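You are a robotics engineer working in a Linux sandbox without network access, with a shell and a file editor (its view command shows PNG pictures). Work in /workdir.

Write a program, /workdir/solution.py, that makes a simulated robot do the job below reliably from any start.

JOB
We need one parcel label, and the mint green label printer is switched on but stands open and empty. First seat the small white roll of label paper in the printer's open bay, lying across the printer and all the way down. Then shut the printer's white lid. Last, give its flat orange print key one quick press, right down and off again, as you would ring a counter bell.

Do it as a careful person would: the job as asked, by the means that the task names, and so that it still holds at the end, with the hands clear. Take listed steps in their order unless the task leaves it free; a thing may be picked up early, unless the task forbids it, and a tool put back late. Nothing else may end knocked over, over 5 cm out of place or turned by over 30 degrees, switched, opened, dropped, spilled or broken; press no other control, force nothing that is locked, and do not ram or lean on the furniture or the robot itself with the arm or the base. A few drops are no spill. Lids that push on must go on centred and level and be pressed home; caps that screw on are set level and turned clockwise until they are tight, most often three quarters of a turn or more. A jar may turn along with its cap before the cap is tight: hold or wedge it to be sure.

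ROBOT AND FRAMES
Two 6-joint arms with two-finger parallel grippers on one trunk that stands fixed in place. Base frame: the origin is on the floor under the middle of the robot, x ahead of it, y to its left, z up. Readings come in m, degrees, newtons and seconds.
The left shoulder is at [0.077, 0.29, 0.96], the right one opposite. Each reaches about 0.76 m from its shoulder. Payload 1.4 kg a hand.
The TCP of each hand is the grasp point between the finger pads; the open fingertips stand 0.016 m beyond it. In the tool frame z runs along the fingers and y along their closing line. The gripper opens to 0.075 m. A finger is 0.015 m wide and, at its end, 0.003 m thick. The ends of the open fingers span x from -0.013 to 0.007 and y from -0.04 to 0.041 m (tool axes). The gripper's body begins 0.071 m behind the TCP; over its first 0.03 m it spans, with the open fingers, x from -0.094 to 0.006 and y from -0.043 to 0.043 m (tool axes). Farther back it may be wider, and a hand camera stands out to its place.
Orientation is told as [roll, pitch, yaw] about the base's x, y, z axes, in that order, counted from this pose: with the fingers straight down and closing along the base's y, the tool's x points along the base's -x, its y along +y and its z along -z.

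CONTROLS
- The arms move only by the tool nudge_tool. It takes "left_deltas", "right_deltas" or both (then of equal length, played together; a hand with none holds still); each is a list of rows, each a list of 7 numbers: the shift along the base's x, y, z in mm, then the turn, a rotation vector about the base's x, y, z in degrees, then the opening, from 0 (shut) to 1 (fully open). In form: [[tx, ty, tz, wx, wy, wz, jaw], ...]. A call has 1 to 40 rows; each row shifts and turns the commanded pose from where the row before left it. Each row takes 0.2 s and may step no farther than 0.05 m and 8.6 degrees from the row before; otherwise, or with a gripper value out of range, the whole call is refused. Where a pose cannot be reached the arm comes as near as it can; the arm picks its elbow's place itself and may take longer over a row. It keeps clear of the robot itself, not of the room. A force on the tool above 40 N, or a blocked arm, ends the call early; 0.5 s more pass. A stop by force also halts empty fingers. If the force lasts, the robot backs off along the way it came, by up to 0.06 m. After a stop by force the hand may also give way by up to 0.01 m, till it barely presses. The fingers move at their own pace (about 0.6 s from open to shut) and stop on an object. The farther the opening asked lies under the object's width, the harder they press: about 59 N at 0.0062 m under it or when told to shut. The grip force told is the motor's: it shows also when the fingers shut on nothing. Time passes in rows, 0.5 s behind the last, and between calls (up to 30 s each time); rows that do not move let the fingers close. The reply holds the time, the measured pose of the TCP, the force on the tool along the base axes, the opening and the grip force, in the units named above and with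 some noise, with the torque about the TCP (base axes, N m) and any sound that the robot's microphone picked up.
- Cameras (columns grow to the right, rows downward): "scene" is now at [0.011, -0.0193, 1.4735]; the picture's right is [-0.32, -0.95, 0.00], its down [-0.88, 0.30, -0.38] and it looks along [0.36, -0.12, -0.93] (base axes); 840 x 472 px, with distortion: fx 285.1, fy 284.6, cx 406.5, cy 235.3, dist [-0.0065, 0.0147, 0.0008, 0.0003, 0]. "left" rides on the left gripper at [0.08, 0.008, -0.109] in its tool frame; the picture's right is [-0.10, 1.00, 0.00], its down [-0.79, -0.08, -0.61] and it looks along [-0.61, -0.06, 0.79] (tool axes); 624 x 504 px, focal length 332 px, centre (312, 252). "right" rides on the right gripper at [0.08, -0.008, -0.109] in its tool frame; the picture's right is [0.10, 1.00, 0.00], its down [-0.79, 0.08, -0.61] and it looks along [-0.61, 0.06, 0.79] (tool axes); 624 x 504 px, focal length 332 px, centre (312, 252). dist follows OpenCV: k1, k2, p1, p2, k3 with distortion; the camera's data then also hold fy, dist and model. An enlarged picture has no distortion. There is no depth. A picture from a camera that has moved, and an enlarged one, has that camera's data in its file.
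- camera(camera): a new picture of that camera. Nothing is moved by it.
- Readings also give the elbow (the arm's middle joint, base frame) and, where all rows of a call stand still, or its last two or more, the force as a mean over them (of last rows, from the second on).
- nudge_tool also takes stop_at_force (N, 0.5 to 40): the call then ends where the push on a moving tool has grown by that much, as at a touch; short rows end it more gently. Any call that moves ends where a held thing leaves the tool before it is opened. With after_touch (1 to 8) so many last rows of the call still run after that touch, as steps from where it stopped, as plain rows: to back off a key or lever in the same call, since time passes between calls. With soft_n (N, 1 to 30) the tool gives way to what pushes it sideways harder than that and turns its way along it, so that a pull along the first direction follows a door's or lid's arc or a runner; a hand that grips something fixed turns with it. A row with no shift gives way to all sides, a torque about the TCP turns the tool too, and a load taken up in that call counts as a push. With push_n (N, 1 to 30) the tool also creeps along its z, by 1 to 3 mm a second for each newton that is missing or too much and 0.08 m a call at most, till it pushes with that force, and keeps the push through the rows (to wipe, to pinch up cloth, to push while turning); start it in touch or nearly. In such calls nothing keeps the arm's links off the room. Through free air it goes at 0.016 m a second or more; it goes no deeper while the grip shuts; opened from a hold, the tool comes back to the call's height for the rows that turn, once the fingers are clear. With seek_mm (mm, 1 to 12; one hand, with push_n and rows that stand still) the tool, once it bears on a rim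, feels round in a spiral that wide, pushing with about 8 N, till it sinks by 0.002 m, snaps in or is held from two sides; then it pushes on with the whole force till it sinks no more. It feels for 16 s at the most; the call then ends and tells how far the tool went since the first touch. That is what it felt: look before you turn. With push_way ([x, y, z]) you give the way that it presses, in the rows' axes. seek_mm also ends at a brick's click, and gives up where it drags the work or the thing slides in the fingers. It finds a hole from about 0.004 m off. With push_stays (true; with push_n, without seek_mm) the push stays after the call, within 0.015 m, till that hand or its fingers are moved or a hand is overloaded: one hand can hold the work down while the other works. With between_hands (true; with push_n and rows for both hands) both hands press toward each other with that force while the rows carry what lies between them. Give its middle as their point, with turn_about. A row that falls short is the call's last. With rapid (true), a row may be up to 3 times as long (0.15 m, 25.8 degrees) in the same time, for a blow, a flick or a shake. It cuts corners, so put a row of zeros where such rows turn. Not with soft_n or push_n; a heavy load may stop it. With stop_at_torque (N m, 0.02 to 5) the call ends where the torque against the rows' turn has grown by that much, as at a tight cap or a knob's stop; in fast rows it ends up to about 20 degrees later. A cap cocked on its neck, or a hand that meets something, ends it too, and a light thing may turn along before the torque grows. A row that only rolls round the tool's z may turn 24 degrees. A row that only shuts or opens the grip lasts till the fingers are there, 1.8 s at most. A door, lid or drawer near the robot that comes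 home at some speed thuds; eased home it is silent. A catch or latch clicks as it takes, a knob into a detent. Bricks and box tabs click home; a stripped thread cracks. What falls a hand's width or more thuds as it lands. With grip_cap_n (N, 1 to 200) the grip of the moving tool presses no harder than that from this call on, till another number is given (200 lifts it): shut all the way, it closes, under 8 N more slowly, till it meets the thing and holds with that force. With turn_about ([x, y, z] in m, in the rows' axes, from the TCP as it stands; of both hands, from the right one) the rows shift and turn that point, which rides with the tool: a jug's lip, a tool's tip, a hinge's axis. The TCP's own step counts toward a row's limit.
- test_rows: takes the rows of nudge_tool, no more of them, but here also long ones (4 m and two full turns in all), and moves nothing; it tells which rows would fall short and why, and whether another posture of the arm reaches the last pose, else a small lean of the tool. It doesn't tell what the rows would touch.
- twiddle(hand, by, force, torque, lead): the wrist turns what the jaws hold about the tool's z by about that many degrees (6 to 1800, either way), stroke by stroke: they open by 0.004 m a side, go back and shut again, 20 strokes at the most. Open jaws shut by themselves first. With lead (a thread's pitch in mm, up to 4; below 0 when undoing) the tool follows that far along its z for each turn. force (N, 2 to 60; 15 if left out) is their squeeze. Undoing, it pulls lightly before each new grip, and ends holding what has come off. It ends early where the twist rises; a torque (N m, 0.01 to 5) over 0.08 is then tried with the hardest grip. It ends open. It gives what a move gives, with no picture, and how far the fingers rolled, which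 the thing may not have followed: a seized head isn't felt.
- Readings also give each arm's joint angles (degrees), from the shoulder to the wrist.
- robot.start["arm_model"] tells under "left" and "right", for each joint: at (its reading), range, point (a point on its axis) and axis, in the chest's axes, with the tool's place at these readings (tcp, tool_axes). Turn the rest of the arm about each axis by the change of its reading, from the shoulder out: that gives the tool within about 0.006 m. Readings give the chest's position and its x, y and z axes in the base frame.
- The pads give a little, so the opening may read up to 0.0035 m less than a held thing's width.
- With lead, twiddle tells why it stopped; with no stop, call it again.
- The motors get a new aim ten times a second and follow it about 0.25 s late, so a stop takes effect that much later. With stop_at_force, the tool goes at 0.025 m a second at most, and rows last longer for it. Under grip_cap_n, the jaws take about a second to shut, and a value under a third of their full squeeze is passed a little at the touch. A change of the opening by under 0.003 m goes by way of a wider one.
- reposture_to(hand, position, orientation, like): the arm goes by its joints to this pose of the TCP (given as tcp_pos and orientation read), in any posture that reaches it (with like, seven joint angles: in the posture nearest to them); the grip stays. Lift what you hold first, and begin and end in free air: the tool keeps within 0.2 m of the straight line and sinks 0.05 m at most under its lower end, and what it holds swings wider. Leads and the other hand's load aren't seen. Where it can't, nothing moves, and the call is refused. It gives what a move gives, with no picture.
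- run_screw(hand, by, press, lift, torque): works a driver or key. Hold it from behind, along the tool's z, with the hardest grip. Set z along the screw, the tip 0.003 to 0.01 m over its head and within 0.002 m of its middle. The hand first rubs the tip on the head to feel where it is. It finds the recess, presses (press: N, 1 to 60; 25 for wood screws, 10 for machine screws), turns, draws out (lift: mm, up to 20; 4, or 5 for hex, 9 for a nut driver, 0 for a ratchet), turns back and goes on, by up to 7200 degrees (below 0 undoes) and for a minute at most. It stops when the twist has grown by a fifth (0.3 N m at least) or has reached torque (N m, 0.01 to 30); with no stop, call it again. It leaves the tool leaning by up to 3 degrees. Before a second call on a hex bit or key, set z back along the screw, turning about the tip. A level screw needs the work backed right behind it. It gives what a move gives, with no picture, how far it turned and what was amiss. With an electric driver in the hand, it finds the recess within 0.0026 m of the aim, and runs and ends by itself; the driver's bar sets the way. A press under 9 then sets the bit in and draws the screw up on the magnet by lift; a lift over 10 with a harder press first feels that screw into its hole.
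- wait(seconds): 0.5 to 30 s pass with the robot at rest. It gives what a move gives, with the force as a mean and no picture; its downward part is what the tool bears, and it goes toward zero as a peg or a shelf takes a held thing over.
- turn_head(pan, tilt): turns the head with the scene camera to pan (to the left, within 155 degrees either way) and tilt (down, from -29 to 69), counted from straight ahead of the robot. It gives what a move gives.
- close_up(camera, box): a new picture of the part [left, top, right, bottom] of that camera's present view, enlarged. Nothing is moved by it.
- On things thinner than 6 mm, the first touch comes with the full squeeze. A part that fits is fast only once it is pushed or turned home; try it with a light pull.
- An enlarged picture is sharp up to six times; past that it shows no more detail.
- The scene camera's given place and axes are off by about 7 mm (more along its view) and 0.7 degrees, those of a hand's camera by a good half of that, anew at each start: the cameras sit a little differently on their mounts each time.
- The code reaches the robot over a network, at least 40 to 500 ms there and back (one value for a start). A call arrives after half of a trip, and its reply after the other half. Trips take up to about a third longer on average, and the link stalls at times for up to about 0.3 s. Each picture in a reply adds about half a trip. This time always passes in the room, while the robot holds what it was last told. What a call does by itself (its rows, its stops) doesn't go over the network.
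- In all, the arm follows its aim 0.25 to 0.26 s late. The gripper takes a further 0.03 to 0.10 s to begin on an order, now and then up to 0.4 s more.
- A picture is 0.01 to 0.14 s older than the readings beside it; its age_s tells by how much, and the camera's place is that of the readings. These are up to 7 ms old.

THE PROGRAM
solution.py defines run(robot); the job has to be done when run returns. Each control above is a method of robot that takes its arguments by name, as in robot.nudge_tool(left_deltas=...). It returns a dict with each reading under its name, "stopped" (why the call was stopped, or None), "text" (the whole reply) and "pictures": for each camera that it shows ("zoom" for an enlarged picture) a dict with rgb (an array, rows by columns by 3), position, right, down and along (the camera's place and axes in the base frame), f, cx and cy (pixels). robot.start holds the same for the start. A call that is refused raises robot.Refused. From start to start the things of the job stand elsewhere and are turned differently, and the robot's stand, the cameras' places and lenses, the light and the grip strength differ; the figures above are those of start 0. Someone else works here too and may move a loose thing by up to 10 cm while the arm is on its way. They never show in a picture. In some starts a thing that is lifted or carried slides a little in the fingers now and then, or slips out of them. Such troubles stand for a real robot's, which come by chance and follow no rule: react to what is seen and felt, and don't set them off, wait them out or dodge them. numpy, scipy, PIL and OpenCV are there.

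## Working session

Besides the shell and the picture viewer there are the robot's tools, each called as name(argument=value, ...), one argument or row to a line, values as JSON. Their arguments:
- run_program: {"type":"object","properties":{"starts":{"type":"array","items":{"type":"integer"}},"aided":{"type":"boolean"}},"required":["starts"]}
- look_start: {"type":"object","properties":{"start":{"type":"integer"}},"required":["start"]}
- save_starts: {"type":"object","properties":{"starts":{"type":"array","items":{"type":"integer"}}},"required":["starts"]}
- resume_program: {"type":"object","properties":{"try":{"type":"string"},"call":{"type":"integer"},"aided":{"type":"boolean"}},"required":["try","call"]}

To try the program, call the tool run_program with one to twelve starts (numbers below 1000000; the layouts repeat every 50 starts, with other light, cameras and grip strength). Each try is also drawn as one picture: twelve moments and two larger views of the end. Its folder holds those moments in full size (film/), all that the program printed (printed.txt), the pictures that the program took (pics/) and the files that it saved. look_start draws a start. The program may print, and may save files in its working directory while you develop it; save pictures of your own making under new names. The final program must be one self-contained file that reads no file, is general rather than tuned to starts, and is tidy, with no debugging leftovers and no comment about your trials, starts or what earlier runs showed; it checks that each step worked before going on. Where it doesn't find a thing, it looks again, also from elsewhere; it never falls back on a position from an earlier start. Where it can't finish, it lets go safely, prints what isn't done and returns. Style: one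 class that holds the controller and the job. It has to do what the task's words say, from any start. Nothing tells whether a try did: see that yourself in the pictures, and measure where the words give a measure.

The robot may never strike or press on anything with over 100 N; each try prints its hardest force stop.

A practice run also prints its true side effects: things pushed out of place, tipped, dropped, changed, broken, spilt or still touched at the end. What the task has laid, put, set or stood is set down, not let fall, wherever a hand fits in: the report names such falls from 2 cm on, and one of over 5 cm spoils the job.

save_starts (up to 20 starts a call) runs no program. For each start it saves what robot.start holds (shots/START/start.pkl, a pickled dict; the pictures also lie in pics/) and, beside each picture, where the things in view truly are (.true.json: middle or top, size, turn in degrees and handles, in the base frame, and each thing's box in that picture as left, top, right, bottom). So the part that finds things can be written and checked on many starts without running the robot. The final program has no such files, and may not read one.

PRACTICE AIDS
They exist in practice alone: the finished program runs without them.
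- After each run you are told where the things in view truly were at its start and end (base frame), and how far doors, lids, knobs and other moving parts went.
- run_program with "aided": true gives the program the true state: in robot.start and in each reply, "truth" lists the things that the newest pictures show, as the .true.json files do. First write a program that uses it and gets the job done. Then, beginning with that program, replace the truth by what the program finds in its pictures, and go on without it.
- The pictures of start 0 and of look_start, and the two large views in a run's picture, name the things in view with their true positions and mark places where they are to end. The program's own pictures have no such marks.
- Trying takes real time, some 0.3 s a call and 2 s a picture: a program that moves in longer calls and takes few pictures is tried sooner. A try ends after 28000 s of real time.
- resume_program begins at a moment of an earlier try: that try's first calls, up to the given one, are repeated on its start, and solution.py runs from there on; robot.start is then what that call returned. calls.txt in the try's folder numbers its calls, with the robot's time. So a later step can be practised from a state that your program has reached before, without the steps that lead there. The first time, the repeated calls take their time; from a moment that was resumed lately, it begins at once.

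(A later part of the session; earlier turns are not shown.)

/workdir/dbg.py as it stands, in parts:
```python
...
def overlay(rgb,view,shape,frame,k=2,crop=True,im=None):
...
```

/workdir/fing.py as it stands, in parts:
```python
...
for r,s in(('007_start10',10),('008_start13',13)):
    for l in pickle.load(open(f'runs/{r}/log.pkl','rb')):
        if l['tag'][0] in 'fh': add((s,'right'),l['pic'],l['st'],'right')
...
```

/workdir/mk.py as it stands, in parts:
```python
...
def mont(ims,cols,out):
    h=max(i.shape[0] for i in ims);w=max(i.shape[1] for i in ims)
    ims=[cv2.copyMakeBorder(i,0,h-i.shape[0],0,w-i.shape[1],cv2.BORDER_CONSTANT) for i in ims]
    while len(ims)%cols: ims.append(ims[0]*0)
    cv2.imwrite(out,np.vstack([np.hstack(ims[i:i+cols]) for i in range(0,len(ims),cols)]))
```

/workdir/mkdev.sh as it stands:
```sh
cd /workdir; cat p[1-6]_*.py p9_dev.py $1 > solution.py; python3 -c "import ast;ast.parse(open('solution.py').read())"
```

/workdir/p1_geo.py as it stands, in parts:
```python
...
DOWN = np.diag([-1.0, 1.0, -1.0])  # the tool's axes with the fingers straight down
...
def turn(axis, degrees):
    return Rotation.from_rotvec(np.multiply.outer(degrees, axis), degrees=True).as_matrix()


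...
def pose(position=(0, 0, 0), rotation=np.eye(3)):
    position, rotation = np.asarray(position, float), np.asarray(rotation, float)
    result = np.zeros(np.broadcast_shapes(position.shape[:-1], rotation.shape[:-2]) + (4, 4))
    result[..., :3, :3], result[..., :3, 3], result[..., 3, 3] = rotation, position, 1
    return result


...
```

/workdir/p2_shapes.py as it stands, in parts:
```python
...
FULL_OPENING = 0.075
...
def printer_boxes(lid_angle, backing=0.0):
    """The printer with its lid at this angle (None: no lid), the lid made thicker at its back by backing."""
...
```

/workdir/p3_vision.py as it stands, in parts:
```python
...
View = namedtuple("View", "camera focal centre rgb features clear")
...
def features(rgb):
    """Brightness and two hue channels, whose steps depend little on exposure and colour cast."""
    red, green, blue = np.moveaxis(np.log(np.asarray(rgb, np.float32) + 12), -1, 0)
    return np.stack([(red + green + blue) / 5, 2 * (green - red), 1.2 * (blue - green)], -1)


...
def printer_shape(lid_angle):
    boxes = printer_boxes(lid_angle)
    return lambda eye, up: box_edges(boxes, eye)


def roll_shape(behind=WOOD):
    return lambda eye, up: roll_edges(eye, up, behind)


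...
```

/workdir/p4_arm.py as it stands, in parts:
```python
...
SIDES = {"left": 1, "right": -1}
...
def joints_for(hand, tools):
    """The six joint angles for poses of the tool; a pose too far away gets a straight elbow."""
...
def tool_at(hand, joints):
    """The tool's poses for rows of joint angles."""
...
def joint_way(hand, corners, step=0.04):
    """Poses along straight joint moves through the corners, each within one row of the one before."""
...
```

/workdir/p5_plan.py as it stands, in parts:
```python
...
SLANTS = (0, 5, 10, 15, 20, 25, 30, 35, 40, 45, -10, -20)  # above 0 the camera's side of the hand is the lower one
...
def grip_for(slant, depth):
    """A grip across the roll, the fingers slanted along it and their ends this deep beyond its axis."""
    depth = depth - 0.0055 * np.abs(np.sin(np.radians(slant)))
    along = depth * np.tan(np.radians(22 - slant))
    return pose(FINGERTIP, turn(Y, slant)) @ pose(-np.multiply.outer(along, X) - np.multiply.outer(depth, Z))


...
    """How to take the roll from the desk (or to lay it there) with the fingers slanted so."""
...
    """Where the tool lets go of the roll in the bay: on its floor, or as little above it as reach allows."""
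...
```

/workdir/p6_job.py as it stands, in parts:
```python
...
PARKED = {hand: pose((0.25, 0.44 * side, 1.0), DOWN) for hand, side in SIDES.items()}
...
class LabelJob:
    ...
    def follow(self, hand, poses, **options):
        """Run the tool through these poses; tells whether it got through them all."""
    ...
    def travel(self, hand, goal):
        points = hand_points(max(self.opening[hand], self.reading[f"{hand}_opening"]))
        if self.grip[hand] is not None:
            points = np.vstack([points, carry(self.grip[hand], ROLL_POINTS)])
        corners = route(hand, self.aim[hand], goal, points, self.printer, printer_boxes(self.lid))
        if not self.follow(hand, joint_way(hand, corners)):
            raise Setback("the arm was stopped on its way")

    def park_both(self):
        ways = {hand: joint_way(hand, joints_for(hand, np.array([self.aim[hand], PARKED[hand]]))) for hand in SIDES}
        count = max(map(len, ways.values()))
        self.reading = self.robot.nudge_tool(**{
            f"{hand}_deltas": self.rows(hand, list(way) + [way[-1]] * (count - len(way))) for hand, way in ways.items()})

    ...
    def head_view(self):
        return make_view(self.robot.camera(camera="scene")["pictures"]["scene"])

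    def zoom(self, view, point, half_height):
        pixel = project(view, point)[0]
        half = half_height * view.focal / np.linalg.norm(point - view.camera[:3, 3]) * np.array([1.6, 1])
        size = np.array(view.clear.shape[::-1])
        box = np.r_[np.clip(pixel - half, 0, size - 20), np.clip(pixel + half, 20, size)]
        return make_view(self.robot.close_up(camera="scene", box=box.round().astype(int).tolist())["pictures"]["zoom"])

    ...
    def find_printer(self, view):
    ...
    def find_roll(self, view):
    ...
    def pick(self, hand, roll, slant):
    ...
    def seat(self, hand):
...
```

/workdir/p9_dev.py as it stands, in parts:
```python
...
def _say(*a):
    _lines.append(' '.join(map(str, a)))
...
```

```bash
cd /workdir; cat p5_plan.py p6_job.py p9_dev.py
```

```text
# ---------------------------------------------------------------- grasps

Plan = namedtuple("Plan", "cost tool grip")  # grip: the roll's pose in the tool's frame
NO_PLAN = Plan(np.inf, None, None)
SLANTS = (0, 5, 10, 15, 20, 25, 30, 35, 40, 45, -10, -20)  # above 0 the camera's side of the hand is the lower one
SEAT = np.array([0, 0, 0.012 + ROLL_RADIUS])
PICK_OPENING, RELEASE_OPENING = 0.052, 0.038
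PICK_LOOKS, SEAT_LOOKS = (0.085, 0.035), (0.062, 0.031)  # how far above its goal the hand stops to look


def grip_for(slant, depth):
    """A grip across the roll, the fingers slanted along it and their ends this deep beyond its axis."""
    depth = depth - 0.0055 * np.abs(np.sin(np.radians(slant)))
    along = depth * np.tan(np.radians(22 - slant))
    return pose(FINGERTIP, turn(Y, slant)) @ pose(-np.multiply.outer(along, X) - np.multiply.outer(depth, Z))


def backed(tools, distances):
    """The tool's poses drawn back along the fingers."""
    return tools[..., None, :, :] @ pose(-np.multiply.outer(distances, Z))


def lifted(tools, heights, up=Z):
    return shifted(tools[..., None, :, :], np.multiply.outer(heights, up))


def lying(frame, up):
    """The frame turned as little as needed for its x to lie square to up, with its z against up."""
    x = unit(frame[:3, 0] - up * (frame[:3, 0] @ up))
    return pose(frame[:3, 3], np.column_stack([x, np.cross(x, up), -up]))


def plan_pick(hand, roll, slant, printer, boxes, limit=40, flips=(0, 180)):
    """How to take the roll from the desk (or to lay it there) with the fingers slanted so."""
    flip, lean, depth = combinations(flips, np.arange(-32, 33, 4), (0.0105, 0.008, 0.006))
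    grips = grip_for(slant, depth)
    tools = roll @ pose(rotation=turn(Z, flip) @ turn(X, lean)) @ inverse(grips)
    ways = backed(tools, np.r_[0, PICK_LOOKS])
    points = hand_points(PICK_OPENING)
    over_desk = ROLL_RADIUS - (carry(tools, points) - roll[:3, 3]).dot(roll[:3, 2]).max(-1)
    costs = strain(hand, ways) + (0.0105 - depth) / 0.002 + tightness(over_desk, -0.002, 0.0045)
    best, cost = cheapest(costs, lambda chosen: tightness(
        clearance(ways[chosen], points, printer, boxes)[0].min(-1), 0.004, 0.025), limit)
    return NO_PLAN if best is None else Plan(cost, tools[best], grips[best])


def plan_seating(hand, grip, printer, limit=40):
    """Where the tool lets go of the roll in the bay: on its floor, or as little above it as reach allows."""
    flip, lean, back, height = combinations((90, -90), np.arange(-12, 52, 3), (0, 0.004, 0.008),
                                            (0, 0.004, 0.008, 0.012, 0.016, 0.022, 0.03))
    rolls = pose(SEAT + np.outer(height, Z) - np.outer(back, X), turn(Y, lean) @ turn(Z, flip) @ DOWN)
    tools = printer @ rolls @ inverse(grip)
    ways = lifted(tools, np.r_[0, SEAT_LOOKS], printer[:3, 2])
    points, boxes = hand_points(RELEASE_OPENING), printer_boxes(LID_OPEN, backing=0.04)
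    points = points[points[:, 2] < 0.004]
    costs = strain(hand, ways) + back / 0.008 + height / 0.005 + (height / 0.012) ** 2
    best, cost = cheapest(costs, lambda chosen: tightness(
        clearance(tools[chosen], points, printer, boxes)[0], 0, 0.006), limit)
    return NO_PLAN if best is None else Plan(cost, tools[best], grip)


# ---------------------------------------------------------------- the job

PARKED = {hand: pose((0.25, 0.44 * side, 1.0), DOWN) for hand, side in SIDES.items()}
HEAD_SLACK = (0.02, 0.02, 0.012, 0.7, 0.7, 5)
HAND_SLACK = (0.015, 0.015, 0.012, 4, 4, 5)


class Setback(Exception):
    """A step has not gone as planned; it may be tried again."""


class LabelJob:
    def __init__(self, robot):
        self.robot, self.reading = robot, robot.start
        self.aim = {hand: self.tool(hand) for hand in SIDES}
        self.opening = {hand: FULL_OPENING for hand in SIDES}
        self.mount = {hand: inverse(self.tool(hand)) @ make_view(robot.start["pictures"][hand]).camera for hand in SIDES}
        self.mount_match = {hand: 0.0 for hand in SIDES}
        self.grip = {hand: None for hand in SIDES}
        self.printer, self.lid = None, LID_OPEN

    # ------------------------------------------------------------ moving

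    def tool(self, hand):
        angles = Rotation.from_euler("xyz", self.reading[f"{hand}_orientation"], degrees=True)
        return pose(self.reading[f"{hand}_tcp_pos"], angles.as_matrix() @ DOWN)

    def rows(self, hand, poses):
        rows = []
        for target in poses:
            shift, spin = target[:3, 3] - self.aim[hand][:3, 3], turn_vector(target[:3, :3] @ self.aim[hand][:3, :3].T)
            rows.append([*(shift / MM).tolist(), *spin.tolist(), float(self.opening[hand] / FULL_OPENING)])
            self.aim[hand] = target
        return rows

    def follow(self, hand, poses, **options):
        """Run the tool through these poses; tells whether it got through them all."""
        for first in range(0, len(poses), 40):
            rows = self.rows(hand, poses[first:first + 40])
            self.reading = self.robot.nudge_tool(**{f"{hand}_deltas": rows}, **options)
            if self.reading["stopped"] or "out of reach" in self.reading["text"]:
                self.aim[hand] = self.tool(hand)
                return False
        return True

    def move(self, hand, target, step=0.02, **options):
        return self.follow(hand, between(self.aim[hand], target, step), **options)

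    def settle(self, hand, target, tolerance=0.001, tries=4, step=0.015):
        """Move straight to the target and take out what the soft joints leave over."""
        self.move(hand, target, step)
        for _ in range(tries):
            distance, angle = gap(self.tool(hand), target)
            if distance < tolerance and angle < 1:
                break
            here = self.tool(hand)
            self.move(hand, pose(self.aim[hand][:3, 3] + target[:3, 3] - here[:3, 3],
                                 target[:3, :3] @ here[:3, :3].T @ self.aim[hand][:3, :3]))

    def set_opening(self, hand, opening, **options):
        self.opening[hand] = opening
        self.follow(hand, [self.aim[hand]], **options)

    def travel(self, hand, goal):
        points = hand_points(max(self.opening[hand], self.reading[f"{hand}_opening"]))
        if self.grip[hand] is not None:
            points = np.vstack([points, carry(self.grip[hand], ROLL_POINTS)])
        corners = route(hand, self.aim[hand], goal, points, self.printer, printer_boxes(self.lid))
        if not self.follow(hand, joint_way(hand, corners)):
            raise Setback("the arm was stopped on its way")

    def park_both(self):
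        ways = {hand: joint_way(hand, joints_for(hand, np.array([self.aim[hand], PARKED[hand]]))) for hand in SIDES}
        count = max(map(len, ways.values()))
        self.reading = self.robot.nudge_tool(**{
            f"{hand}_deltas": self.rows(hand, list(way) + [way[-1]] * (count - len(way))) for hand, way in ways.items()})

    # ------------------------------------------------------------ looking

    def head_view(self):
        return make_view(self.robot.camera(camera="scene")["pictures"]["scene"])

    def zoom(self, view, point, half_height):
        pixel = project(view, point)[0]
        half = half_height * view.focal / np.linalg.norm(point - view.camera[:3, 3]) * np.array([1.6, 1])
        size = np.array(view.clear.shape[::-1])
        box = np.r_[np.clip(pixel - half, 0, size - 20), np.clip(pixel + half, 20, size)]
        return make_view(self.robot.close_up(camera="scene", box=box.round().astype(int).tolist())["pictures"]["zoom"])

    def hand_view(self, hand):
        view = make_view(self.robot.camera(camera=hand)["pictures"][hand])
        opening = self.reading[f"{hand}_opening"]
        if opening > 0.07:
            mount = self.mount[hand]
            fit = refine(view._replace(camera=mount), finger_shape(opening), pose(), (0.003,) * 3 + (0.25,) * 3,
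                         mount[:3, 3], (24, 16, 8, 4, 3))
            if fit.match > max(self.mount_match[hand], 0.6):
                self.mount[hand], self.mount_match[hand] = inverse(fit.pose) @ mount, fit.match
        tool = self.tool(hand)
        return masked(view._replace(camera=tool @ self.mount[hand]), [carry(tool, s) for s in hand_solids(opening)], 3)

    def best_fit(self, view, shape, guesses, slack, pivot=None):
        return max((refine(view, shape, guess, slack, pivot) for guess in guesses), key=lambda fit: fit.match)

    def find_printer(self, view):
        mint = (view.features[..., 1] > 0.06) & (view.features[..., 0] > 2.5)
        shape = printer_shape(self.lid)
        for place in blobs(view, mint, DESK_HEIGHT + 0.04, 0.002, 0.05)[:3]:
            close = self.zoom(view, place, 0.15)
            guesses = search(close, shape, pose((*place[:2], DESK_HEIGHT)), 0.2, 0.075, np.arange(0, 360, 6))
            fit = self.best_fit(close, shape, guesses, HEAD_SLACK)
            if fit.match > 0.6:
                return pose(fit.pose[:3, 3], turn(Z, heading(fit.pose)))
        raise Setback("the printer is not to be seen")

    def find_roll(self, view):
        height = self.printer[2, 3] + ROLL_RADIUS
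        pale = (view.features[..., 1] > -0.3) & (view.features[..., 0] > 2.7)
        places = [p for p in blobs(view, pale, height, 0.0005, 0.003) if 0.2 < p[0] < 0.8 and abs(p[1]) < 0.55]
        for place in sorted(places, key=lambda p: p[0])[:6]:
            close = self.zoom(view, place, 0.1)
            guesses = search(close, roll_shape(), pose(place), 0.06, 0.025, np.arange(0, 180, 8))
            fit = self.best_fit(close, roll_shape(), guesses, (0.02, 0.02, 0.004, 0.01, 1, 8))
            if fit.match > 0.7:
                return lying(fit.pose, Z)
        raise Setback("the roll is not to be seen")

    def see_printer(self, hand, view, guess):
        shape, pivot = printer_shape(self.lid), self.tool(hand)[:3, 3]
        if self.grip[hand] is not None:
            view = masked(view, [carry(self.tool(hand) @ self.grip[hand], ROLL_POINTS)], 6)
        fit = refine(view, shape, guess, HAND_SLACK, pivot)
        if fit.match < 0.75:
            guesses = search(view, shape, guess, 0.15, 0.035, np.arange(-8, 9, 4))
            fit = self.best_fit(view, shape, [fit.pose] + guesses, HAND_SLACK, pivot)
        if fit.match < 0.6:
            raise Setback("the printer is not where it was")
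        return fit.pose

    def see_roll(self, view, guess):
        guess = pose(guess[:3, 3], turn(Z, heading(guess)))
        slack = (0.02, 0.02, 0.01, 0.01, 4, 8)
        fit = self.best_fit(view, roll_shape(), search(view, roll_shape(), guess, 0.06, 0.035, np.arange(-12, 13, 6)), slack)
        if fit.match < 0.65:
            raise Setback("the roll is not where it was")
        return fit.pose

    def see_grip(self, hand, view):
        tool = self.tool(hand)
        view = view._replace(clear=np.ones_like(view.clear))
        slack = (0.006, 0.001, 0.005, 0.01, 6, 1)
        guesses = [tool @ self.grip[hand] @ pose(d * X) for d in (0, -0.005, 0.005)]
        fit = self.best_fit(view, roll_shape((80, 65, 50)), guesses, slack)
        if fit.match < 0.5:
            raise Setback("the roll is not in the fingers")
        self.grip[hand] = inverse(tool) @ fit.pose

    # ------------------------------------------------------------ the roll

    def pick(self, hand, roll, slant):
        boxes = printer_boxes(self.lid)
        plan = plan_pick(hand, roll, slant, self.printer, boxes)
        self.opening[hand] = FULL_OPENING
        self.travel(hand, backed(plan.tool, PICK_LOOKS)[0])
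        for distance in (PICK_LOOKS[1], 0):
            roll = self.see_roll(self.hand_view(hand), roll)
            plan = plan_pick(hand, lying(roll, Z), slant, shifted(self.printer, (roll[2, 3] - ROLL_RADIUS - self.printer[2, 3]) * Z), boxes)
            self.opening[hand] = PICK_OPENING
            self.settle(hand, backed(plan.tool, [distance])[0], 0.0015)
        self.see_roll(self.hand_view(hand), roll)
        self.set_opening(hand, 0, grip_cap_n=30)
        self.grip[hand] = plan.grip
        self.move(hand, backed(plan.tool, PICK_LOOKS)[0])
        self.see_grip(hand, self.hand_view(hand))

    def seat(self, hand):
        printer = self.printer
        plan = plan_seating(hand, self.grip[hand], printer)
        self.travel(hand, lifted(plan.tool, SEAT_LOOKS, printer[:3, 2])[0])
        for height in (SEAT_LOOKS[1], SEAT_LOOKS[1], 0):
            view = self.hand_view(hand)
            self.see_grip(hand, view)
            printer = self.see_printer(hand, view, printer)
            plan = plan_seating(hand, self.grip[hand], printer)
            self.settle(hand, lifted(plan.tool, [height], printer[:3, 2])[0])
        view = self.hand_view(hand)
        self.see_grip(hand, view)
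        printer = self.see_printer(hand, view, printer)
        self.set_opening(hand, RELEASE_OPENING)
        self.grip[hand] = None
        self.move(hand, lifted(plan.tool, SEAT_LOOKS, printer[:3, 2])[0])
        self.see_printer(hand, self.hand_view(hand), printer)

    def run(self):
        self.park_both()
        self.reading = self.robot.turn_head(pan=0, tilt=55)
        view = self.head_view()
        self.printer = self.find_printer(view)
        roll = self.find_roll(view)
        best = (np.inf,)
        for hand in SIDES:
            for slant in SLANTS:
                cost = plan_seating(hand, grip_for(slant, 0.0105), self.printer).cost
                if cost < best[0]:
                    best = min(best, (cost + plan_pick(hand, roll, slant, self.printer, printer_boxes(self.lid)).cost, hand, slant))
        print(best)
        _, hand, slant = best
        self.pick(hand, roll, slant)
        self.seat(hand)


def run(robot):
    LabelJob(robot).run()


import pickle as _pk, time as _tm
np.set_printoptions(precision=1, suppress=True, linewidth=170)
_Base = LabelJob
_LOG = []
_lines = []
def _say(*a):
    _lines.append(' '.join(map(str, a)))
class LabelJob(_Base):
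    def follow(self, hand, poses, **o):
        before = self.aim[hand]
        ok = super().follow(hand, poses, **o)
        r = self.reading; t = self.tool(hand); p = poses[-1]
        _LOG.append(dict(kind='move', hand=hand, start=before, poses=np.array(poses), tool=t, ok=ok, opts=o, reading={k: v for k, v in r.items() if k != 'pictures'}))
        extra = [l for l in r['text'].split('\n') if not l.startswith(('left_', 'right_', 'chest', 'head', 'time', 'left joints', 'right joints'))]
        _say(f"  t{r['time_s']} {hand[0]} n{len(poses)} d", (p[:3, 3] - before[:3, 3]) * 1e3, 'err', (t[:3, 3] - p[:3, 3]) * 1e3, turn_vector(t[:3, :3] @ p[:3, :3].T), 'F', r[hand + '_ft_force'], 'op', r[hand + '_opening'], r[hand + '_finger_force'], o or '', r['stopped'] or '', extra or '')
        return ok
    def hand_view(self, hand):
        v = super().hand_view(hand)
        _LOG.append(dict(kind='view', hand=hand, camera=v.camera, focal=v.focal, centre=v.centre, rgb=cv2.imencode('.png', v.rgb.round().astype(np.uint8))[1], clear=cv2.imencode('.png', v.clear)[1], tool=self.tool(hand), grip=self.grip[hand], lid=self.lid, t=self.reading['time_s']))
        _say('view', sum(l['kind'] == 'view' for l in _LOG) - 1, hand, 'mount', round(self.mount_match[hand], 2))
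        return v
    def best_fit(self, *a, **k):
        f = super().best_fit(*a, **k); _say('   fit', round(f.match, 2), f.count); return f
    def note(self, what, f):
        _LOG.append(dict(kind=what, pose=f)); _say(' ', what, f[:3, 3] * 1e3, 'yaw %.1f' % heading(f), 'tilt', np.degrees(f[2, :2]))
    def see_printer(self, hand, *a, **k):
        f = super().see_printer(hand, *a, **k); self.note('printer', f)
        if self.grip[hand] is not None:
            r = inverse(f) @ self.tool(hand) @ self.grip[hand]; _say('    roll in printer', r[:3, 3] * 1e3, np.degrees(r[[0, 2], 0]))
        else: _say('    tip in printer', carry(inverse(f) @ self.tool(hand), FINGERTIP[None])[0] * 1e3)
        return f
    def see_roll(self, *a, **k):
        f = super().see_roll(*a, **k); self.note('roll', f); return f
    def see_grip(self, hand, *a, **k):
        r = super().see_grip(hand, *a, **k); self.note('grip', self.grip[hand]); return r
    def find_printer(self, *a, **k):
        f = super().find_printer(*a, **k); self.note('head printer', f); return f
    def find_roll(self, *a, **k):
        f = super().find_roll(*a, **k); self.note('head roll', f); return f
_refine = refine
def run(robot):
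    job = LabelJob(robot)
    try:
        job.run()
    finally:
        _pk.dump(_LOG, open('log.pkl', 'wb')); open('dev.txt', 'w').write('\n'.join(_lines) + '\n')
```

```bash
cd /workdir; ls runs runs/010_start10; cat runs/010_start10/dev.txt; cat runs/010_start10/calls.txt; cat dbg.py lib.py mk.py t2.py
```

```text
runs:
002_start1
004_start5
005_start5
006_start5
007_start10
008_start13
009_start14
009_start2
009_start8
009_start9
010_start10

runs/010_start10:
calls.txt
dev.txt
film
film.png
log.pkl
pics
printed.txt
solution.py
   fit 0.14 58
   fit 0.93 643
  head printer [391.1  -9.6 753.6] yaw -25.9 tilt [0. 0.]
   fit 0.91 99
  head roll [ 444.4 -166.2  774.5] yaw 29.5 tilt [0. 0.]
  t17.7 r n13 d [ 178.6  264.9 -135.3] err [-5.6 -2.5  0.7] [-0.1  0.3  0.3] F [-4.0, -1.8, 0.0] op 0.075 0.0   
view 0 right mount 0.83
   fit 0.87 97
  roll [ 452.2 -160.5  767.5] yaw 29.5 tilt [-0.3  0. ]
  t19.9 r n4 d [ 16.8   7.5 -56.4] err [-5.8 -0.5 -0.1] [-0.5 -0.1 -0.3] F [-5.8, -1.2, 0.1] op 0.0521 0.0   
  t20.7 r n1 d [5.8 0.5 0.1] err [-2.4 -0.2  1.7] [-0.1 -0.7 -0.2] F [-5.6, -0.8, 0.9] op 0.0521 0.1   
  t21.5 r n1 d [-3.4 -0.3 -1.8] err [-0.6 -0.1  1.4] [ 0.1 -0.6 -0. ] F [-5.1, -1.4, 0.8] op 0.0521 0.1   
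  t22.3 r n1 d [-1.9 -0.1  0.3] err [0.9 0.5 1.1] [ 0.1 -0.6  0.2] F [0.1, -1.0, -0.1] op 0.0521 0.1   
  t23.1 r n1 d [-1.5 -0.6  0.3] err [-0.4  0.  -1.2] [-0.1 -0.3  0.2] F [2.5, 1.7, 0.7] op 0.0521 0.0   
view 1 right mount 0.83
   fit 0.26 12
1 2.6 s nudge_tool
2 3.9 s turn_head
3 4.0 s camera
4 4.2 s close_up
5 8.2 s close_up
6 12.4 s close_up
7 17.7 s nudge_tool
8 17.8 s camera
9 19.9 s nudge_tool
10 20.7 s nudge_tool
11 21.5 s nudge_tool
12 22.3 s nudge_tool
13 23.1 s nudge_tool
14 23.2 s camera
import pickle,json,time,sys,glob
exec(''.join(open(f).read() for f in sorted(glob.glob('/workdir/p[1-5]_*.py'))))
np.set_printoptions(precision=4,suppress=True,linewidth=170)
from mk import mont
from lib import truth,from_rpy
def overlay(rgb,view,shape,frame,k=2,crop=True,im=None):
    if im is None: im=cv2.resize(rgb[:,:,::-1],None,fx=k,fy=k,interpolation=cv2.INTER_CUBIC)
    e,px,n=shown(view,shape,frame);off,st,cl=find_steps(view,px,n,e.contrast,3)
    for p,o,s,c in zip(px,off,st,cl):
        col=(255,0,0) if not c else (0,160,0) if (s>0.04 and abs(o)<1.5) else (0,0,255)
        cv2.circle(im,tuple(np.clip((p+0.5)*k*16-8,-1e6,1e6).astype(int)),16,col,-1,cv2.LINE_AA,4)
    if crop:
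        lo=np.maximum(px.min(0)*k-20,0).astype(int);hi=(px.max(0)*k+20).astype(int);im=im[lo[1]:hi[1],lo[0]:hi[0]]
    return im
import numpy as np, cv2, pickle, json
from scipy.spatial.transform import Rotation as Ro
np.set_printoptions(precision=4,suppress=True,linewidth=150)
DOWN=np.diag([-1.,1,-1])
def rot(v): return Ro.from_rotvec(v).as_matrix()
def rz(d): return rot([0,0,np.radians(d)])
def ry(d): return rot([0,np.radians(d),0])
def rx(d): return rot([np.radians(d),0,0])
def from_rpy(o): return Ro.from_euler('xyz',o,degrees=True).as_matrix()@DOWN
def to_rpy(R): return Ro.from_matrix(R@DOWN).as_euler('xyz',degrees=True)
def proj(p,X):
    d=np.array(X)-p['position']
    return np.stack([p['cx']+p['f']*(d@p['right'])/(d@p['along']),p['cy']+p['f']*(d@p['down'])/(d@p['along'])],-1)
LO=np.array([-148,-88,2,-88,2,-118.]);HI=np.array([173,118,175,88,178,118.])
def ik(hand,p,R):
    side=1 if hand=='left' else -1
    x,z=R[...,0],R[...,2]
    W=p-0.1663*z-0.044*x-np.array([0.06,0.3*side,0.96])
    az=np.arctan2(W[...,1],W[...,0]);c,s=np.cos(az),np.sin(az)
    zr,zt=z[...,0]*c+z[...,1]*s,-z[...,0]*s+z[...,1]*c
    pitch=np.arctan2(zr,-z[...,2])
    u=np.hypot(W[...,0],W[...,1])-0.02-0.074*np.sin(pitch);w=W[...,2]+0.074*np.cos(pitch)
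    a,b=0.264,np.hypot(0.245,0.06);d=np.hypot(u,w)
    bend=np.arccos(np.clip((d*d-a*a-b*b)/(2*a*b),-1,1))
    q2=np.arctan2(u,w)-np.arctan2(b*np.sin(bend),a+b*np.cos(bend))
    q4=bend+np.arctan2(0.06,0.245)
    q5=np.pi-pitch-q2-q4
    q6=np.arcsin(zt)
    back=-np.stack([np.cos(pitch)*c,np.cos(pitch)*s,np.sin(pitch)],-1)
    q7=np.arctan2(np.sum(np.cross(back,x)*z,-1),np.sum(back*x,-1))
    return np.degrees(np.stack([-side*az,q2,q4,q5,np.pi/2+side*q6,-side*q7],-1)),a+b-d
def truth(s):
    T={}
    for c in ['left','right','scene']:
        for t in json.load(open(f'/workdir/shots/{s}/pics/000_{c}.true.json'))['things']: T[t['name']]=t
    l=T['printer roll lid'];pc=np.array(T['label printer']['centre']);u=pc-l['pivot'];u[2]=0
    a=np.degrees(np.arctan2(u[1],u[0]));y=T['label printer']['yaw']-90;a=y+180*round((a-y)/180)
    O=(np.array(l['pivot'])+rz(a)@[0.044,0,0]+pc-rz(a)@[0.0583,0,0]+T['print key']['centre']-rz(a)@[0.077,0.028,0])/3;O[2]=0.75
    r=T['thermal label roll']
    return O,a,np.array(r['centre']),r['yaw']
import sys,pickle,numpy as np,cv2
def mont(ims,cols,out):
    h=max(i.shape[0] for i in ims);w=max(i.shape[1] for i in ims)
    ims=[cv2.copyMakeBorder(i,0,h-i.shape[0],0,w-i.shape[1],cv2.BORDER_CONSTANT) for i in ims]
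    while len(ims)%cols: ims.append(ims[0]*0)
    cv2.imwrite(out,np.vstack([np.hstack(ims[i:i+cols]) for i in range(0,len(ims),cols)]))
from dbg import *
q=np.array([[20,30,70,50,70,40.]])
for h in SIDES: print(joints_for(h,tool_at(h,q)))
print(len(hand_points(0.04)),grip_for(0,0.0105)[:3,3],grip_for(-30,0.0105)[:3])
for s in range(40):
    O,yaw,rc,ryaw=truth(s);P=pose(O,turn(Z,yaw));R=pose(rc,turn(Z,ryaw)@DOWN);t=time.time();out=[]
    for h in SIDES:
        bi=(99,0,None);bd=(99,0)
        for sl in SLANTS:
            a=plan_seating(h,grip_for(sl,0.0105),P,bd[0])
            if a.cost<bi[0]: bi=(a.cost,sl,a)
            if a.cost<bd[0]:
                b=plan_pick(h,R,sl,P,printer_boxes(105),bd[0]-a.cost)
                if a.cost+b.cost<bd[0]: bd=(a.cost+b.cost,sl)
        if bi[2]:
            r=inverse(P)@bi[2].tool@bi[2].grip;out.append(f'{h[0]} seat {bi[0]:4.1f} sl{bi[1]:3d} lean{np.degrees(np.arcsin(-r[0,2])):3.0f} x{r[0,3]*1e3:2.0f} h{r[2,3]*1e3-27.5:2.0f} direct {bd[0]:4.1f} sl{bd[1]:3d}|')
        else: out.append(' '*54+'|')
    print(f'{s:2d}',*out,round(time.time()-t,1))
```

```bash
cd /workdir; cat > e4.py <<'EOF'

def _run(self):
    self.park_both()
    self.reading = self.robot.turn_head(pan=0, tilt=55)
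    for attempt in range(3):
        view = self.head_view()
        self.printer = self.find_printer(view)
        roll = self.find_roll(view)
        best = (np.inf,)
        for hand in SIDES:
            for slant in SLANTS:
                cost = plan_seating(hand, grip_for(slant, 0.0105), self.printer).cost
                if cost < best[0]:
                    best = min(best, (cost + plan_pick(hand, roll, slant, self.printer, printer_boxes(self.lid)).cost, hand, slant))
        _say(best)
        _, hand, slant = best
        try:
            self.pick(hand, roll, slant)
            break
        except Setback as e:
            _say('SETBACK', e)
            self.opening[hand] = FULL_OPENING; self.grip[hand] = None
            self.travel(hand, PARKED[hand])
    self.seat(hand)
    self.opening[hand] = FULL_OPENING
    self.travel(hand, PARKED[hand])
    self.zoom(self.head_view(), self.printer[:3, 3], 0.1)
LabelJob.run = _run
EOF
sh mkdev.sh e4.py
cat > lv.py <<'EOF'
# usage: lv.py run [view indices] -> v/lv.png
from dbg import *
run=glob.glob(f'/workdir/runs/{sys.argv[1]}*')[0]
L=pickle.load(open(run+'/log.pkl','rb'))
views=[]
for l in L:
    if l['kind']=='view': views.append((l,[]))
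    elif views and l['kind'] in('printer','roll','grip','seated'): views[-1][1].append(l)
def getview(l):
    rgb=cv2.imdecode(l['rgb'],1).astype(np.float32)
    return View(l['camera'],l['focal'],l['centre'],rgb,features(rgb),cv2.imdecode(l['clear'],0))
if __name__=='__main__':
    idx=[int(a) for a in sys.argv[2].split(',')] if len(sys.argv)>2 else range(len(views))
    k=float(sys.argv[3]) if len(sys.argv)>3 else 1
    ims=[]
    for i in idx:
        l,fs=views[i];v=getview(l);rgb=v.rgb.astype(np.uint8)
        im=cv2.resize(rgb[:,:,::-1],None,fx=k,fy=k,interpolation=cv2.INTER_CUBIC)
        for f in fs:
            if f['kind']=='printer': overlay(rgb,v,printer_shape(f.get('lid',l['lid'])),f['pose'],k,False,im)
            if f['kind'] in('roll','seated'): overlay(rgb,v,roll_shape(),f['pose'],k,False,im)
            if f['kind']=='grip': overlay(rgb,v._replace(clear=np.ones_like(v.clear)),roll_shape((80,65,50)),l['tool']@f['pose'],k,False,im)
        cv2.putText(im,str(i),(5,20),0,0.7,(0,255,255),2);ims.append(im)
    mont(ims,min(3,len(ims)) if k<=1 else min(2,len(ims)),'/workdir/v/lv.png')
EOF
```

```text
(no output)
```

run_program(
  starts=[10],
)

```text
start 10: the program crashed; ended at 48 s after 41 calls; force stops 0; side effects: label roll is still touched; picture: runs/011_start10/film.png
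truly, at the start (base frame, m): thermal label roll middle [0.454, -0.162, 0.766], turned 30.0 degrees; printer roll bay top [0.397, -0.005, 0.762], turned 65.0 degrees; printer roll lid middle [0.349, 0.017, 0.846], turned to 105.0 degrees (shut 0.0, open 105.0); print key middle [0.479, -0.013, 0.813], slid to -0.0 (shut 0.0, open 0.002); printer power switch middle [0.448, -0.043, 0.813], slid to 0.012 (shut 0.0, open 0.012); label printer middle [0.45, -0.03, 0.779], turned 65.0 degrees
truly, at the end (base frame, m): thermal label roll middle [0.399, -0.003, 0.789], turned 62.0 degrees; printer roll bay top [0.397, -0.005, 0.762], turned 65.0 degrees; printer roll lid middle [0.349, 0.017, 0.846], turned to 105.0 degrees (shut 0.0, open 105.0); print key middle [0.479, -0.013, 0.813], slid to -0.0 (shut 0.0, open 0.002); label printer middle [0.45, -0.03, 0.779], turned 65.0 degrees; printer power switch middle [0.448, -0.043, 0.813], slid to 0.012 (shut 0.0, open 0.012)
truly, parts that move: printer roll lid turns from 0 (shut) to 105 (open) degrees: 105 at the start, 105 to 105 on the way, 105 at the end; print key slides from 0 (shut) to 2 (open) mm: -0 at the start, -0 to -0 on the way, -0 at the end; printer power switch slides from 0 (shut) to 12 (open) mm: 12 at the start, 12 to 12 on the way, 12 at the end
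Traceback (most recent call last):
  File "solution.py", line 882, in run
    job.run()
    ~~~~~~~^^
  File "solution.py", line 908, in _run
    self.seat(hand)
    ~~~~~~~~~^^^^^^
  File "solution.py", line 810, in seat
    self.see_grip(hand, view)
    ~~~~~~~~~~~~~^^^^^^^^^^^^
  File "solution.py", line 873, in see_grip
    r = super().see_grip(hand, *a, **k); self.note('grip', self.grip[hand]); return r
  File "solution.py", line 778, in see_grip
    raise Setback("the roll is not in the fingers")
<run_path>.Setback: the roll is not in the fingers
```

```bash
cd /workdir; grep -v '   fit' runs/011*/dev.txt | cut -c1-150 | tail -62; python3 lv.py 011 3,4,5,6,7,9 1 || python3 lv.py 011
```

```text
  head printer [391.1  -9.6 753.6] yaw -25.9 tilt [0. 0.]
  head roll [ 444.4 -166.2  774.5] yaw 29.5 tilt [0. 0.]
(np.float64(0.718080307646215), 'right', 10)
  t17.4 r n13 d [ 178.6  264.9 -135.3] err [-5.9 -1.4  1.1] [-0.1 -0.   0.1] F [-4.1, -1.8, 0.0] op 0.075 0.0   
view 0 right mount 0.84
  roll [ 452.4 -160.7  767.4] yaw 29.5 tilt [-0.3  0. ]
  t19.4 r n4 d [ 17.    7.3 -56.4] err [-5.1 -0.6  0.3] [-0.4  0.1 -0.2] F [-3.9, -0.7, 0.4] op 0.0521 0.0   
  t20.2 r n1 d [ 5.1  0.6 -0.3] err [-2.7  0.1  1.4] [-0.4 -0.3 -0.1] F [-7.4, -1.1, 0.9] op 0.0521 0.1   
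  t21.0 r n1 d [-2.4 -0.8 -1.2] err [0.1 1.1 2.5] [-0.1 -0.7 -0. ] F [2.1, 1.4, 1.1] op 0.0521 0.1   
  t21.8 r n1 d [-2.8 -1.  -1.1] err [-0.4  0.6  1.3] [-0.1 -0.6  0. ] F [0.5, 0.7, 0.3] op 0.0521 0.0   
view 1 right mount 0.84
  roll [ 452.6 -162.5  767.4] yaw 29.6 tilt [ 0.1 -0. ]
  t23.5 r n3 d [  4.4   4.3 -31.9] err [ 1.5 -0.7  3.7] [ 0.2 -0.4  0. ] F [-0.7, 0.9, 2.3] op 0.0521 0.0   
  t24.3 r n1 d [-1.5  0.7 -3.7] err [ 2.8 -0.5  5.4] [ 0.3 -0.9  0.1] F [-0.3, 0.2, 2.3] op 0.0521 0.1   
  t25.1 r n1 d [-1.3 -0.1 -1.7] err [ 0.3 -1.4  1.7] [-0.1 -0.2  0.2] F [-2.2, -1.5, 1.0] op 0.0521 0.0   
  t26.0 r n1 d [2.4 0.9 3.6] err [-0.2 -1.2 -2.4] [-0.1 -0.1  0.3] F [2.3, 0.1, -0.2] op 0.0521 0.1   
  t26.8 r n1 d [ 0.5 -0.1  4.1] err [-2.4 -1.9 -6.1] [-0.3  0.5  0.3] F [0.6, -0.8, -0.5] op 0.0521 0.0   
view 2 right mount 0.84
  roll [ 452.2 -161.3  767.4] yaw 29.6 tilt [ 0.2 -0. ]
  t28.9 r n1 d [0. 0. 0.] err [-2.4 -1.4 -6.2] [-0.2  0.4  0.2] F [2.5, -0.2, 0.1] op 0.0311 28.8 {'grip_cap_n': 30}  
  t30.6 r n5 d [-10.1 -13.6  81.1] err [-4.4 -1.4 -7.9] [-0.4  1.  -0.1] F [-4.1, -0.5, -2.4] op 0.0311 27.4   
view 3 right mount 0.84
  grip [-4.6 -0.1  3.9] yaw 0.2 tilt [-11.7   0. ]
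  t33.3 r n8 d [-51.1 162.5 -11.3] err [ 2.8 -1.8  6.9] [ 0.3 -0.7 -0. ] F [0.7, 0.1, 2.8] op 0.0311 26.5   
view 4 right mount 0.84
  grip [-3.8 -0.1  4.6] yaw 0.3 tilt [-12.7   0.1]
  printer [394.7  -0.7 750.1] yaw -25.8 tilt [-1.2  0.9]
    roll in printer [ 1.9 -9.  99.4] [-0.2  1.3]
  t35.2 r n3 d [  4.6   8.  -33.9] err [ 0.4 -1.2  3.7] [-0.3 -0.3 -0.1] F [-0.5, -1.3, 0.6] op 0.0311 27.4   
  t36.0 r n1 d [-0.4  1.2 -3.7] err [2.2 0.1 5.4] [-0.1 -0.8 -0. ] F [-0.4, -1.2, 1.2] op 0.0311 27.7   
  t36.8 r n1 d [-1.7 -1.4 -1.8] err [1.6 1.3 4.6] [ 0.  -0.8  0.1] F [-6.8, -5.2, 0.7] op 0.0311 27.1   
  t37.6 r n1 d [ 0.6 -1.2  0.8] err [0.8 0.7 1.8] [ 0.  -0.4  0.1] F [-4.4, -3.5, 0.6] op 0.0311 27.3   
  t38.5 r n1 d [0.8 0.5 2.7] err [0.3 0.3 0.3] [-0.1 -0.1  0.1] F [-0.7, -1.1, -0.3] op 0.0311 27.5   
view 5 right mount 0.84
  grip [-3.9 -0.1  4.5] yaw 0.3 tilt [-12.4   0.1]
  printer [396.   -1.7 750.4] yaw -26.0 tilt [-1.2  1. ]
    roll in printer [-1.8 -0.1 56.7] [0.1 0.1]
  t39.7 r n1 d [ 2.  -0.4  2. ] err [-1.7  1.  -1.6] [-0.1  0.1  0.2] F [4.2, 2.9, -1.6] op 0.0311 27.3   
  t40.5 r n1 d [ 1.7 -1.   1.6] err [-2.2  0.8 -3.2] [-0.1  0.3  0.1] F [0.2, 0.9, -0.4] op 0.0311 27.8   
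  t41.3 r n1 d [0.6 0.3 1.7] err [-3.3 -0.  -3.9] [-0.3  0.6  0.1] F [-3.2, -1.1, -1.6] op 0.0311 27.5   
  t42.1 r n1 d [1.1 0.8 0.7] err [-2.9 -0.4 -4.6] [-0.3  0.6  0.1] F [-0.9, 0.1, -1.4] op 0.0311 27.4   
view 6 right mount 0.84
  grip [-3.8 -0.1  4.4] yaw 0.3 tilt [-12.5   0. ]
  printer [397.2  -2.9 750.5] yaw -26.1 tilt [-1.1  1.1]
    roll in printer [-1.   0.3 57.7] [0.1 0.2]
  t43.8 r n3 d [ -2.4  -0.3 -34.8] err [ 1.2  2.2 21.6] [ 0.8 -0.8  0.1] F [-0.7, -0.7, 9.9] op 0.0311 28.6   
  t45.3 r n2 d [ -1.2  -2.2 -21.6] err [ 1.6  2.  31.5] [ 0.8 -0.3  0.1] F [-5.9, -4.5, 11.9] op 0.0313 28.4   
  t46.1 r n1 d [-0.4  0.2 -9.9] err [ 1.4  2.3 40.7] [0.8 0.1 0.1] F [-3.1, -3.8, 16.1] op 0.0313 28.7   
  t46.9 r n1 d [ 0.2 -0.3 -9.2] err [ 1.3  2.8 49.4] [0.7 0.4 0.1] F [-1.5, -1.3, 21.3] op 0.0313 29.2   
  t47.8 r n1 d [ 0.2 -0.5 -8.7] err [ 1.   3.4 57.4] [ 0.6  0.6 -0. ] F [-3.4, -3.5, 23.5] op 0.0313 28.3   
view 7 right mount 0.84Traceback (most recent call last):
  File "/workdir/lv.py", line 17, in <module>
    l,fs=views[i];v=getview(l);rgb=v.rgb.astype(np.uint8)
         ~~~~~^^^
IndexError: list index out of range
```

View /workdir/v/lv.png

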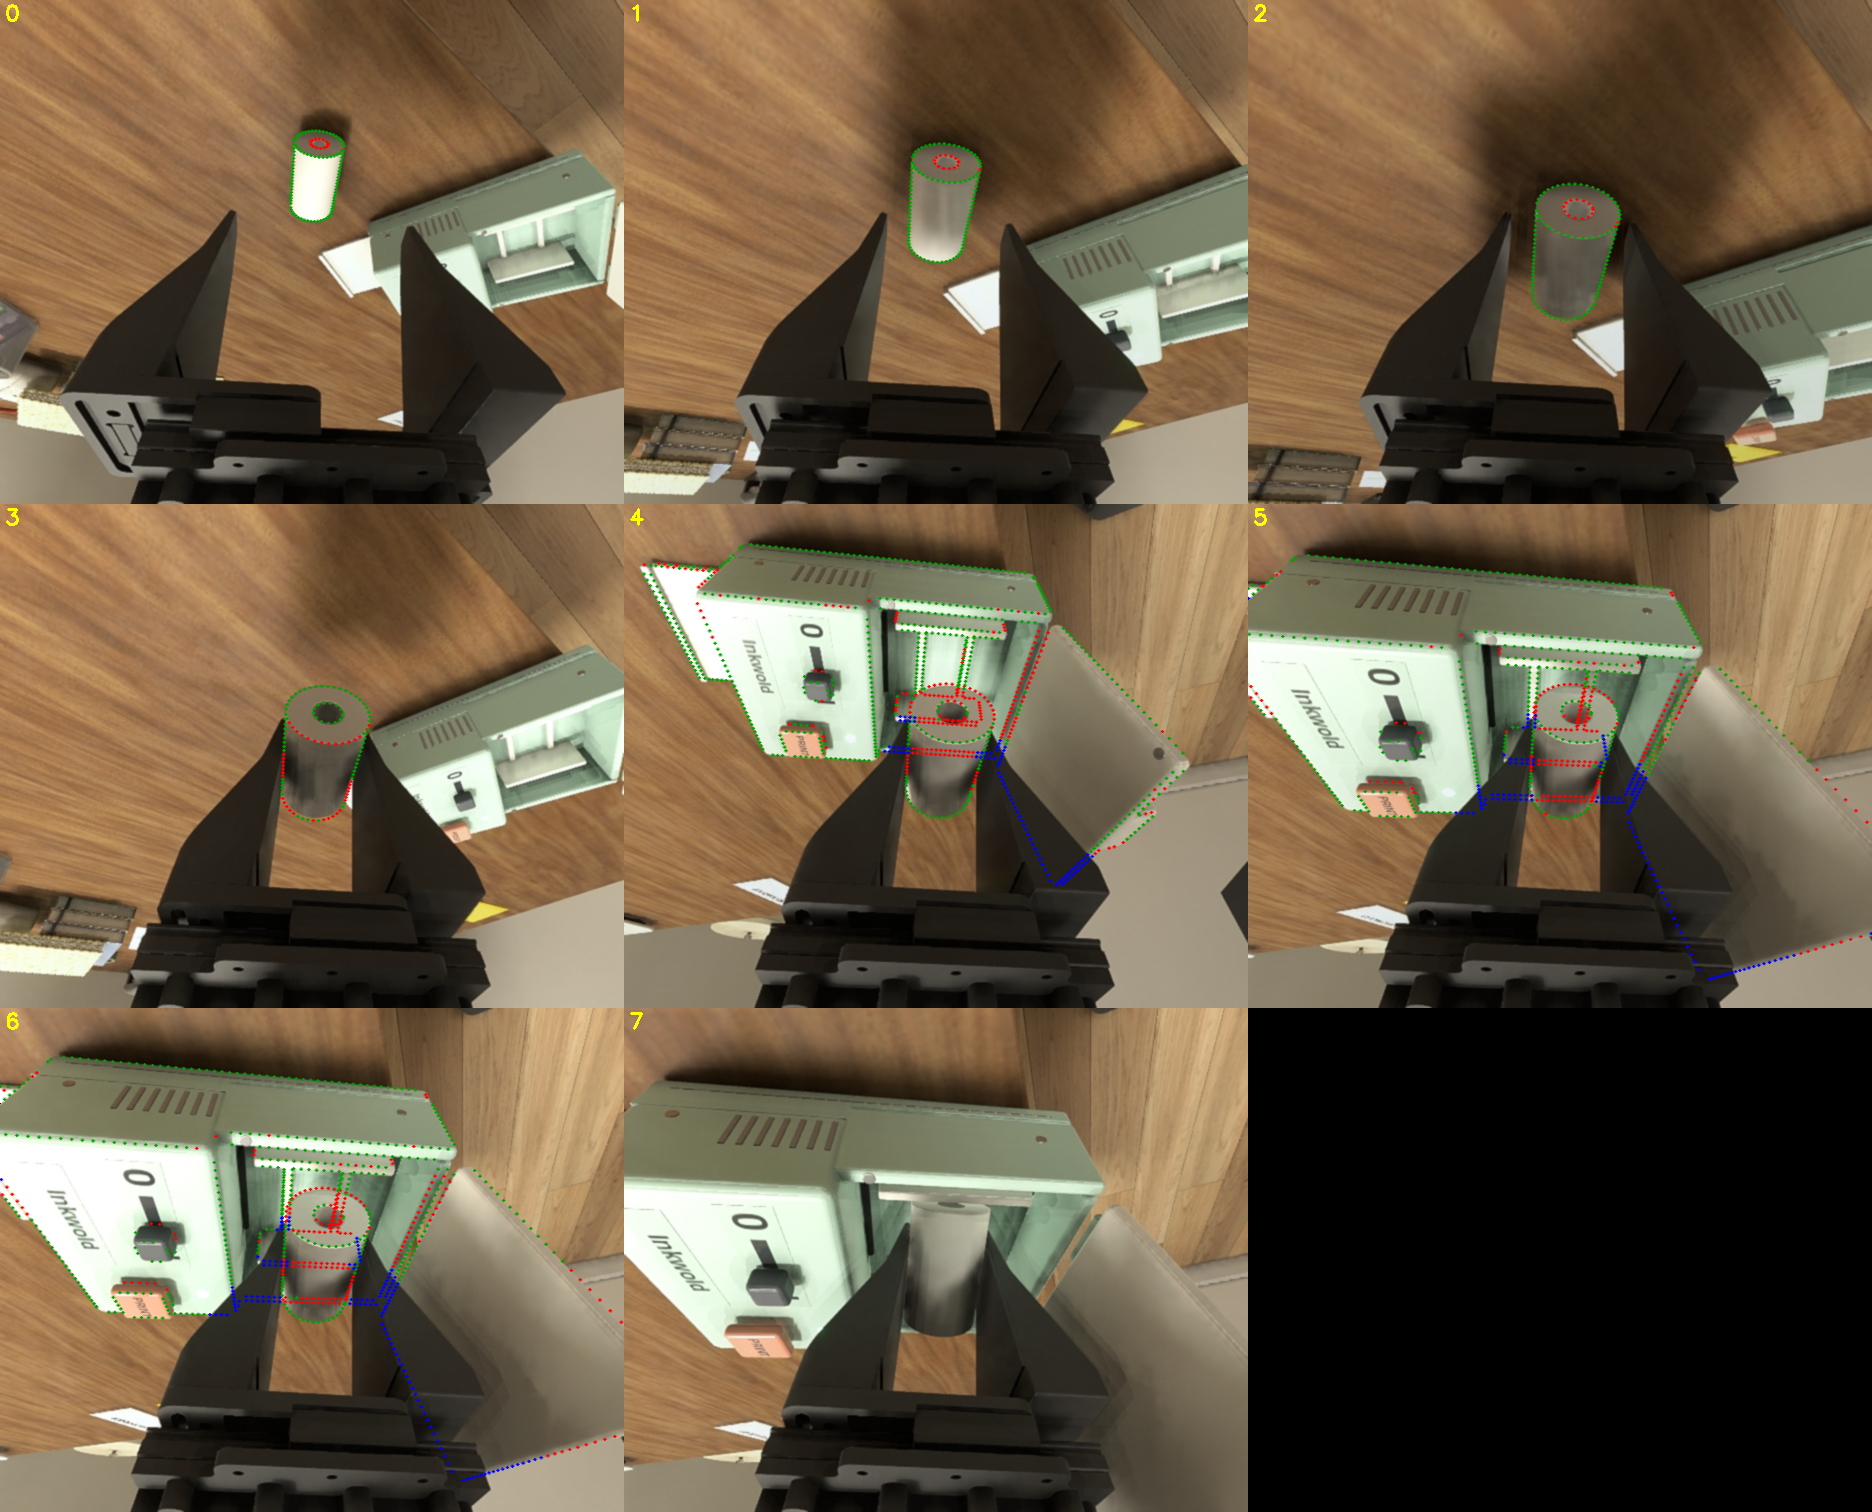

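```bash
cd /workdir; cat > e5.py <<'EOF'

def _run(self):
    rng = np.random.default_rng(1)
    for hand, places in (('right', [(0.40, -0.25, 0.92), (0.56, -0.2, 0.92)]), ('left', [(0.5, 0.25, 0.92)])):
        for p in places:
            goal = pose(p, turn(Y, -15) @ DOWN)
            self.follow(hand, joint_way(hand, joints_for(hand, np.array([self.aim[hand], goal]))))
            q = joints_for(hand, goal)
            for k in range(2):
                for d in ([0.4] * 7 + [-0.4] * 7) if k == 0 else rng.normal(0, 1, 14):
                    q = q + (d * np.array([1, 1, -1, 1.5, 1.5, 1.5]) if k == 0 else rng.normal(0, 1.2, 6) - 0.3 * (q - joints_for(hand, goal)))
                    self.follow(hand, [tool_at(hand, q)])
        self.follow(hand, joint_way(hand, joints_for(hand, np.array([self.aim[hand], PARKED[hand]]))))
LabelJob.run = _run
EOF
sh mkdev.sh e5.py
```

```text
(no output)
```

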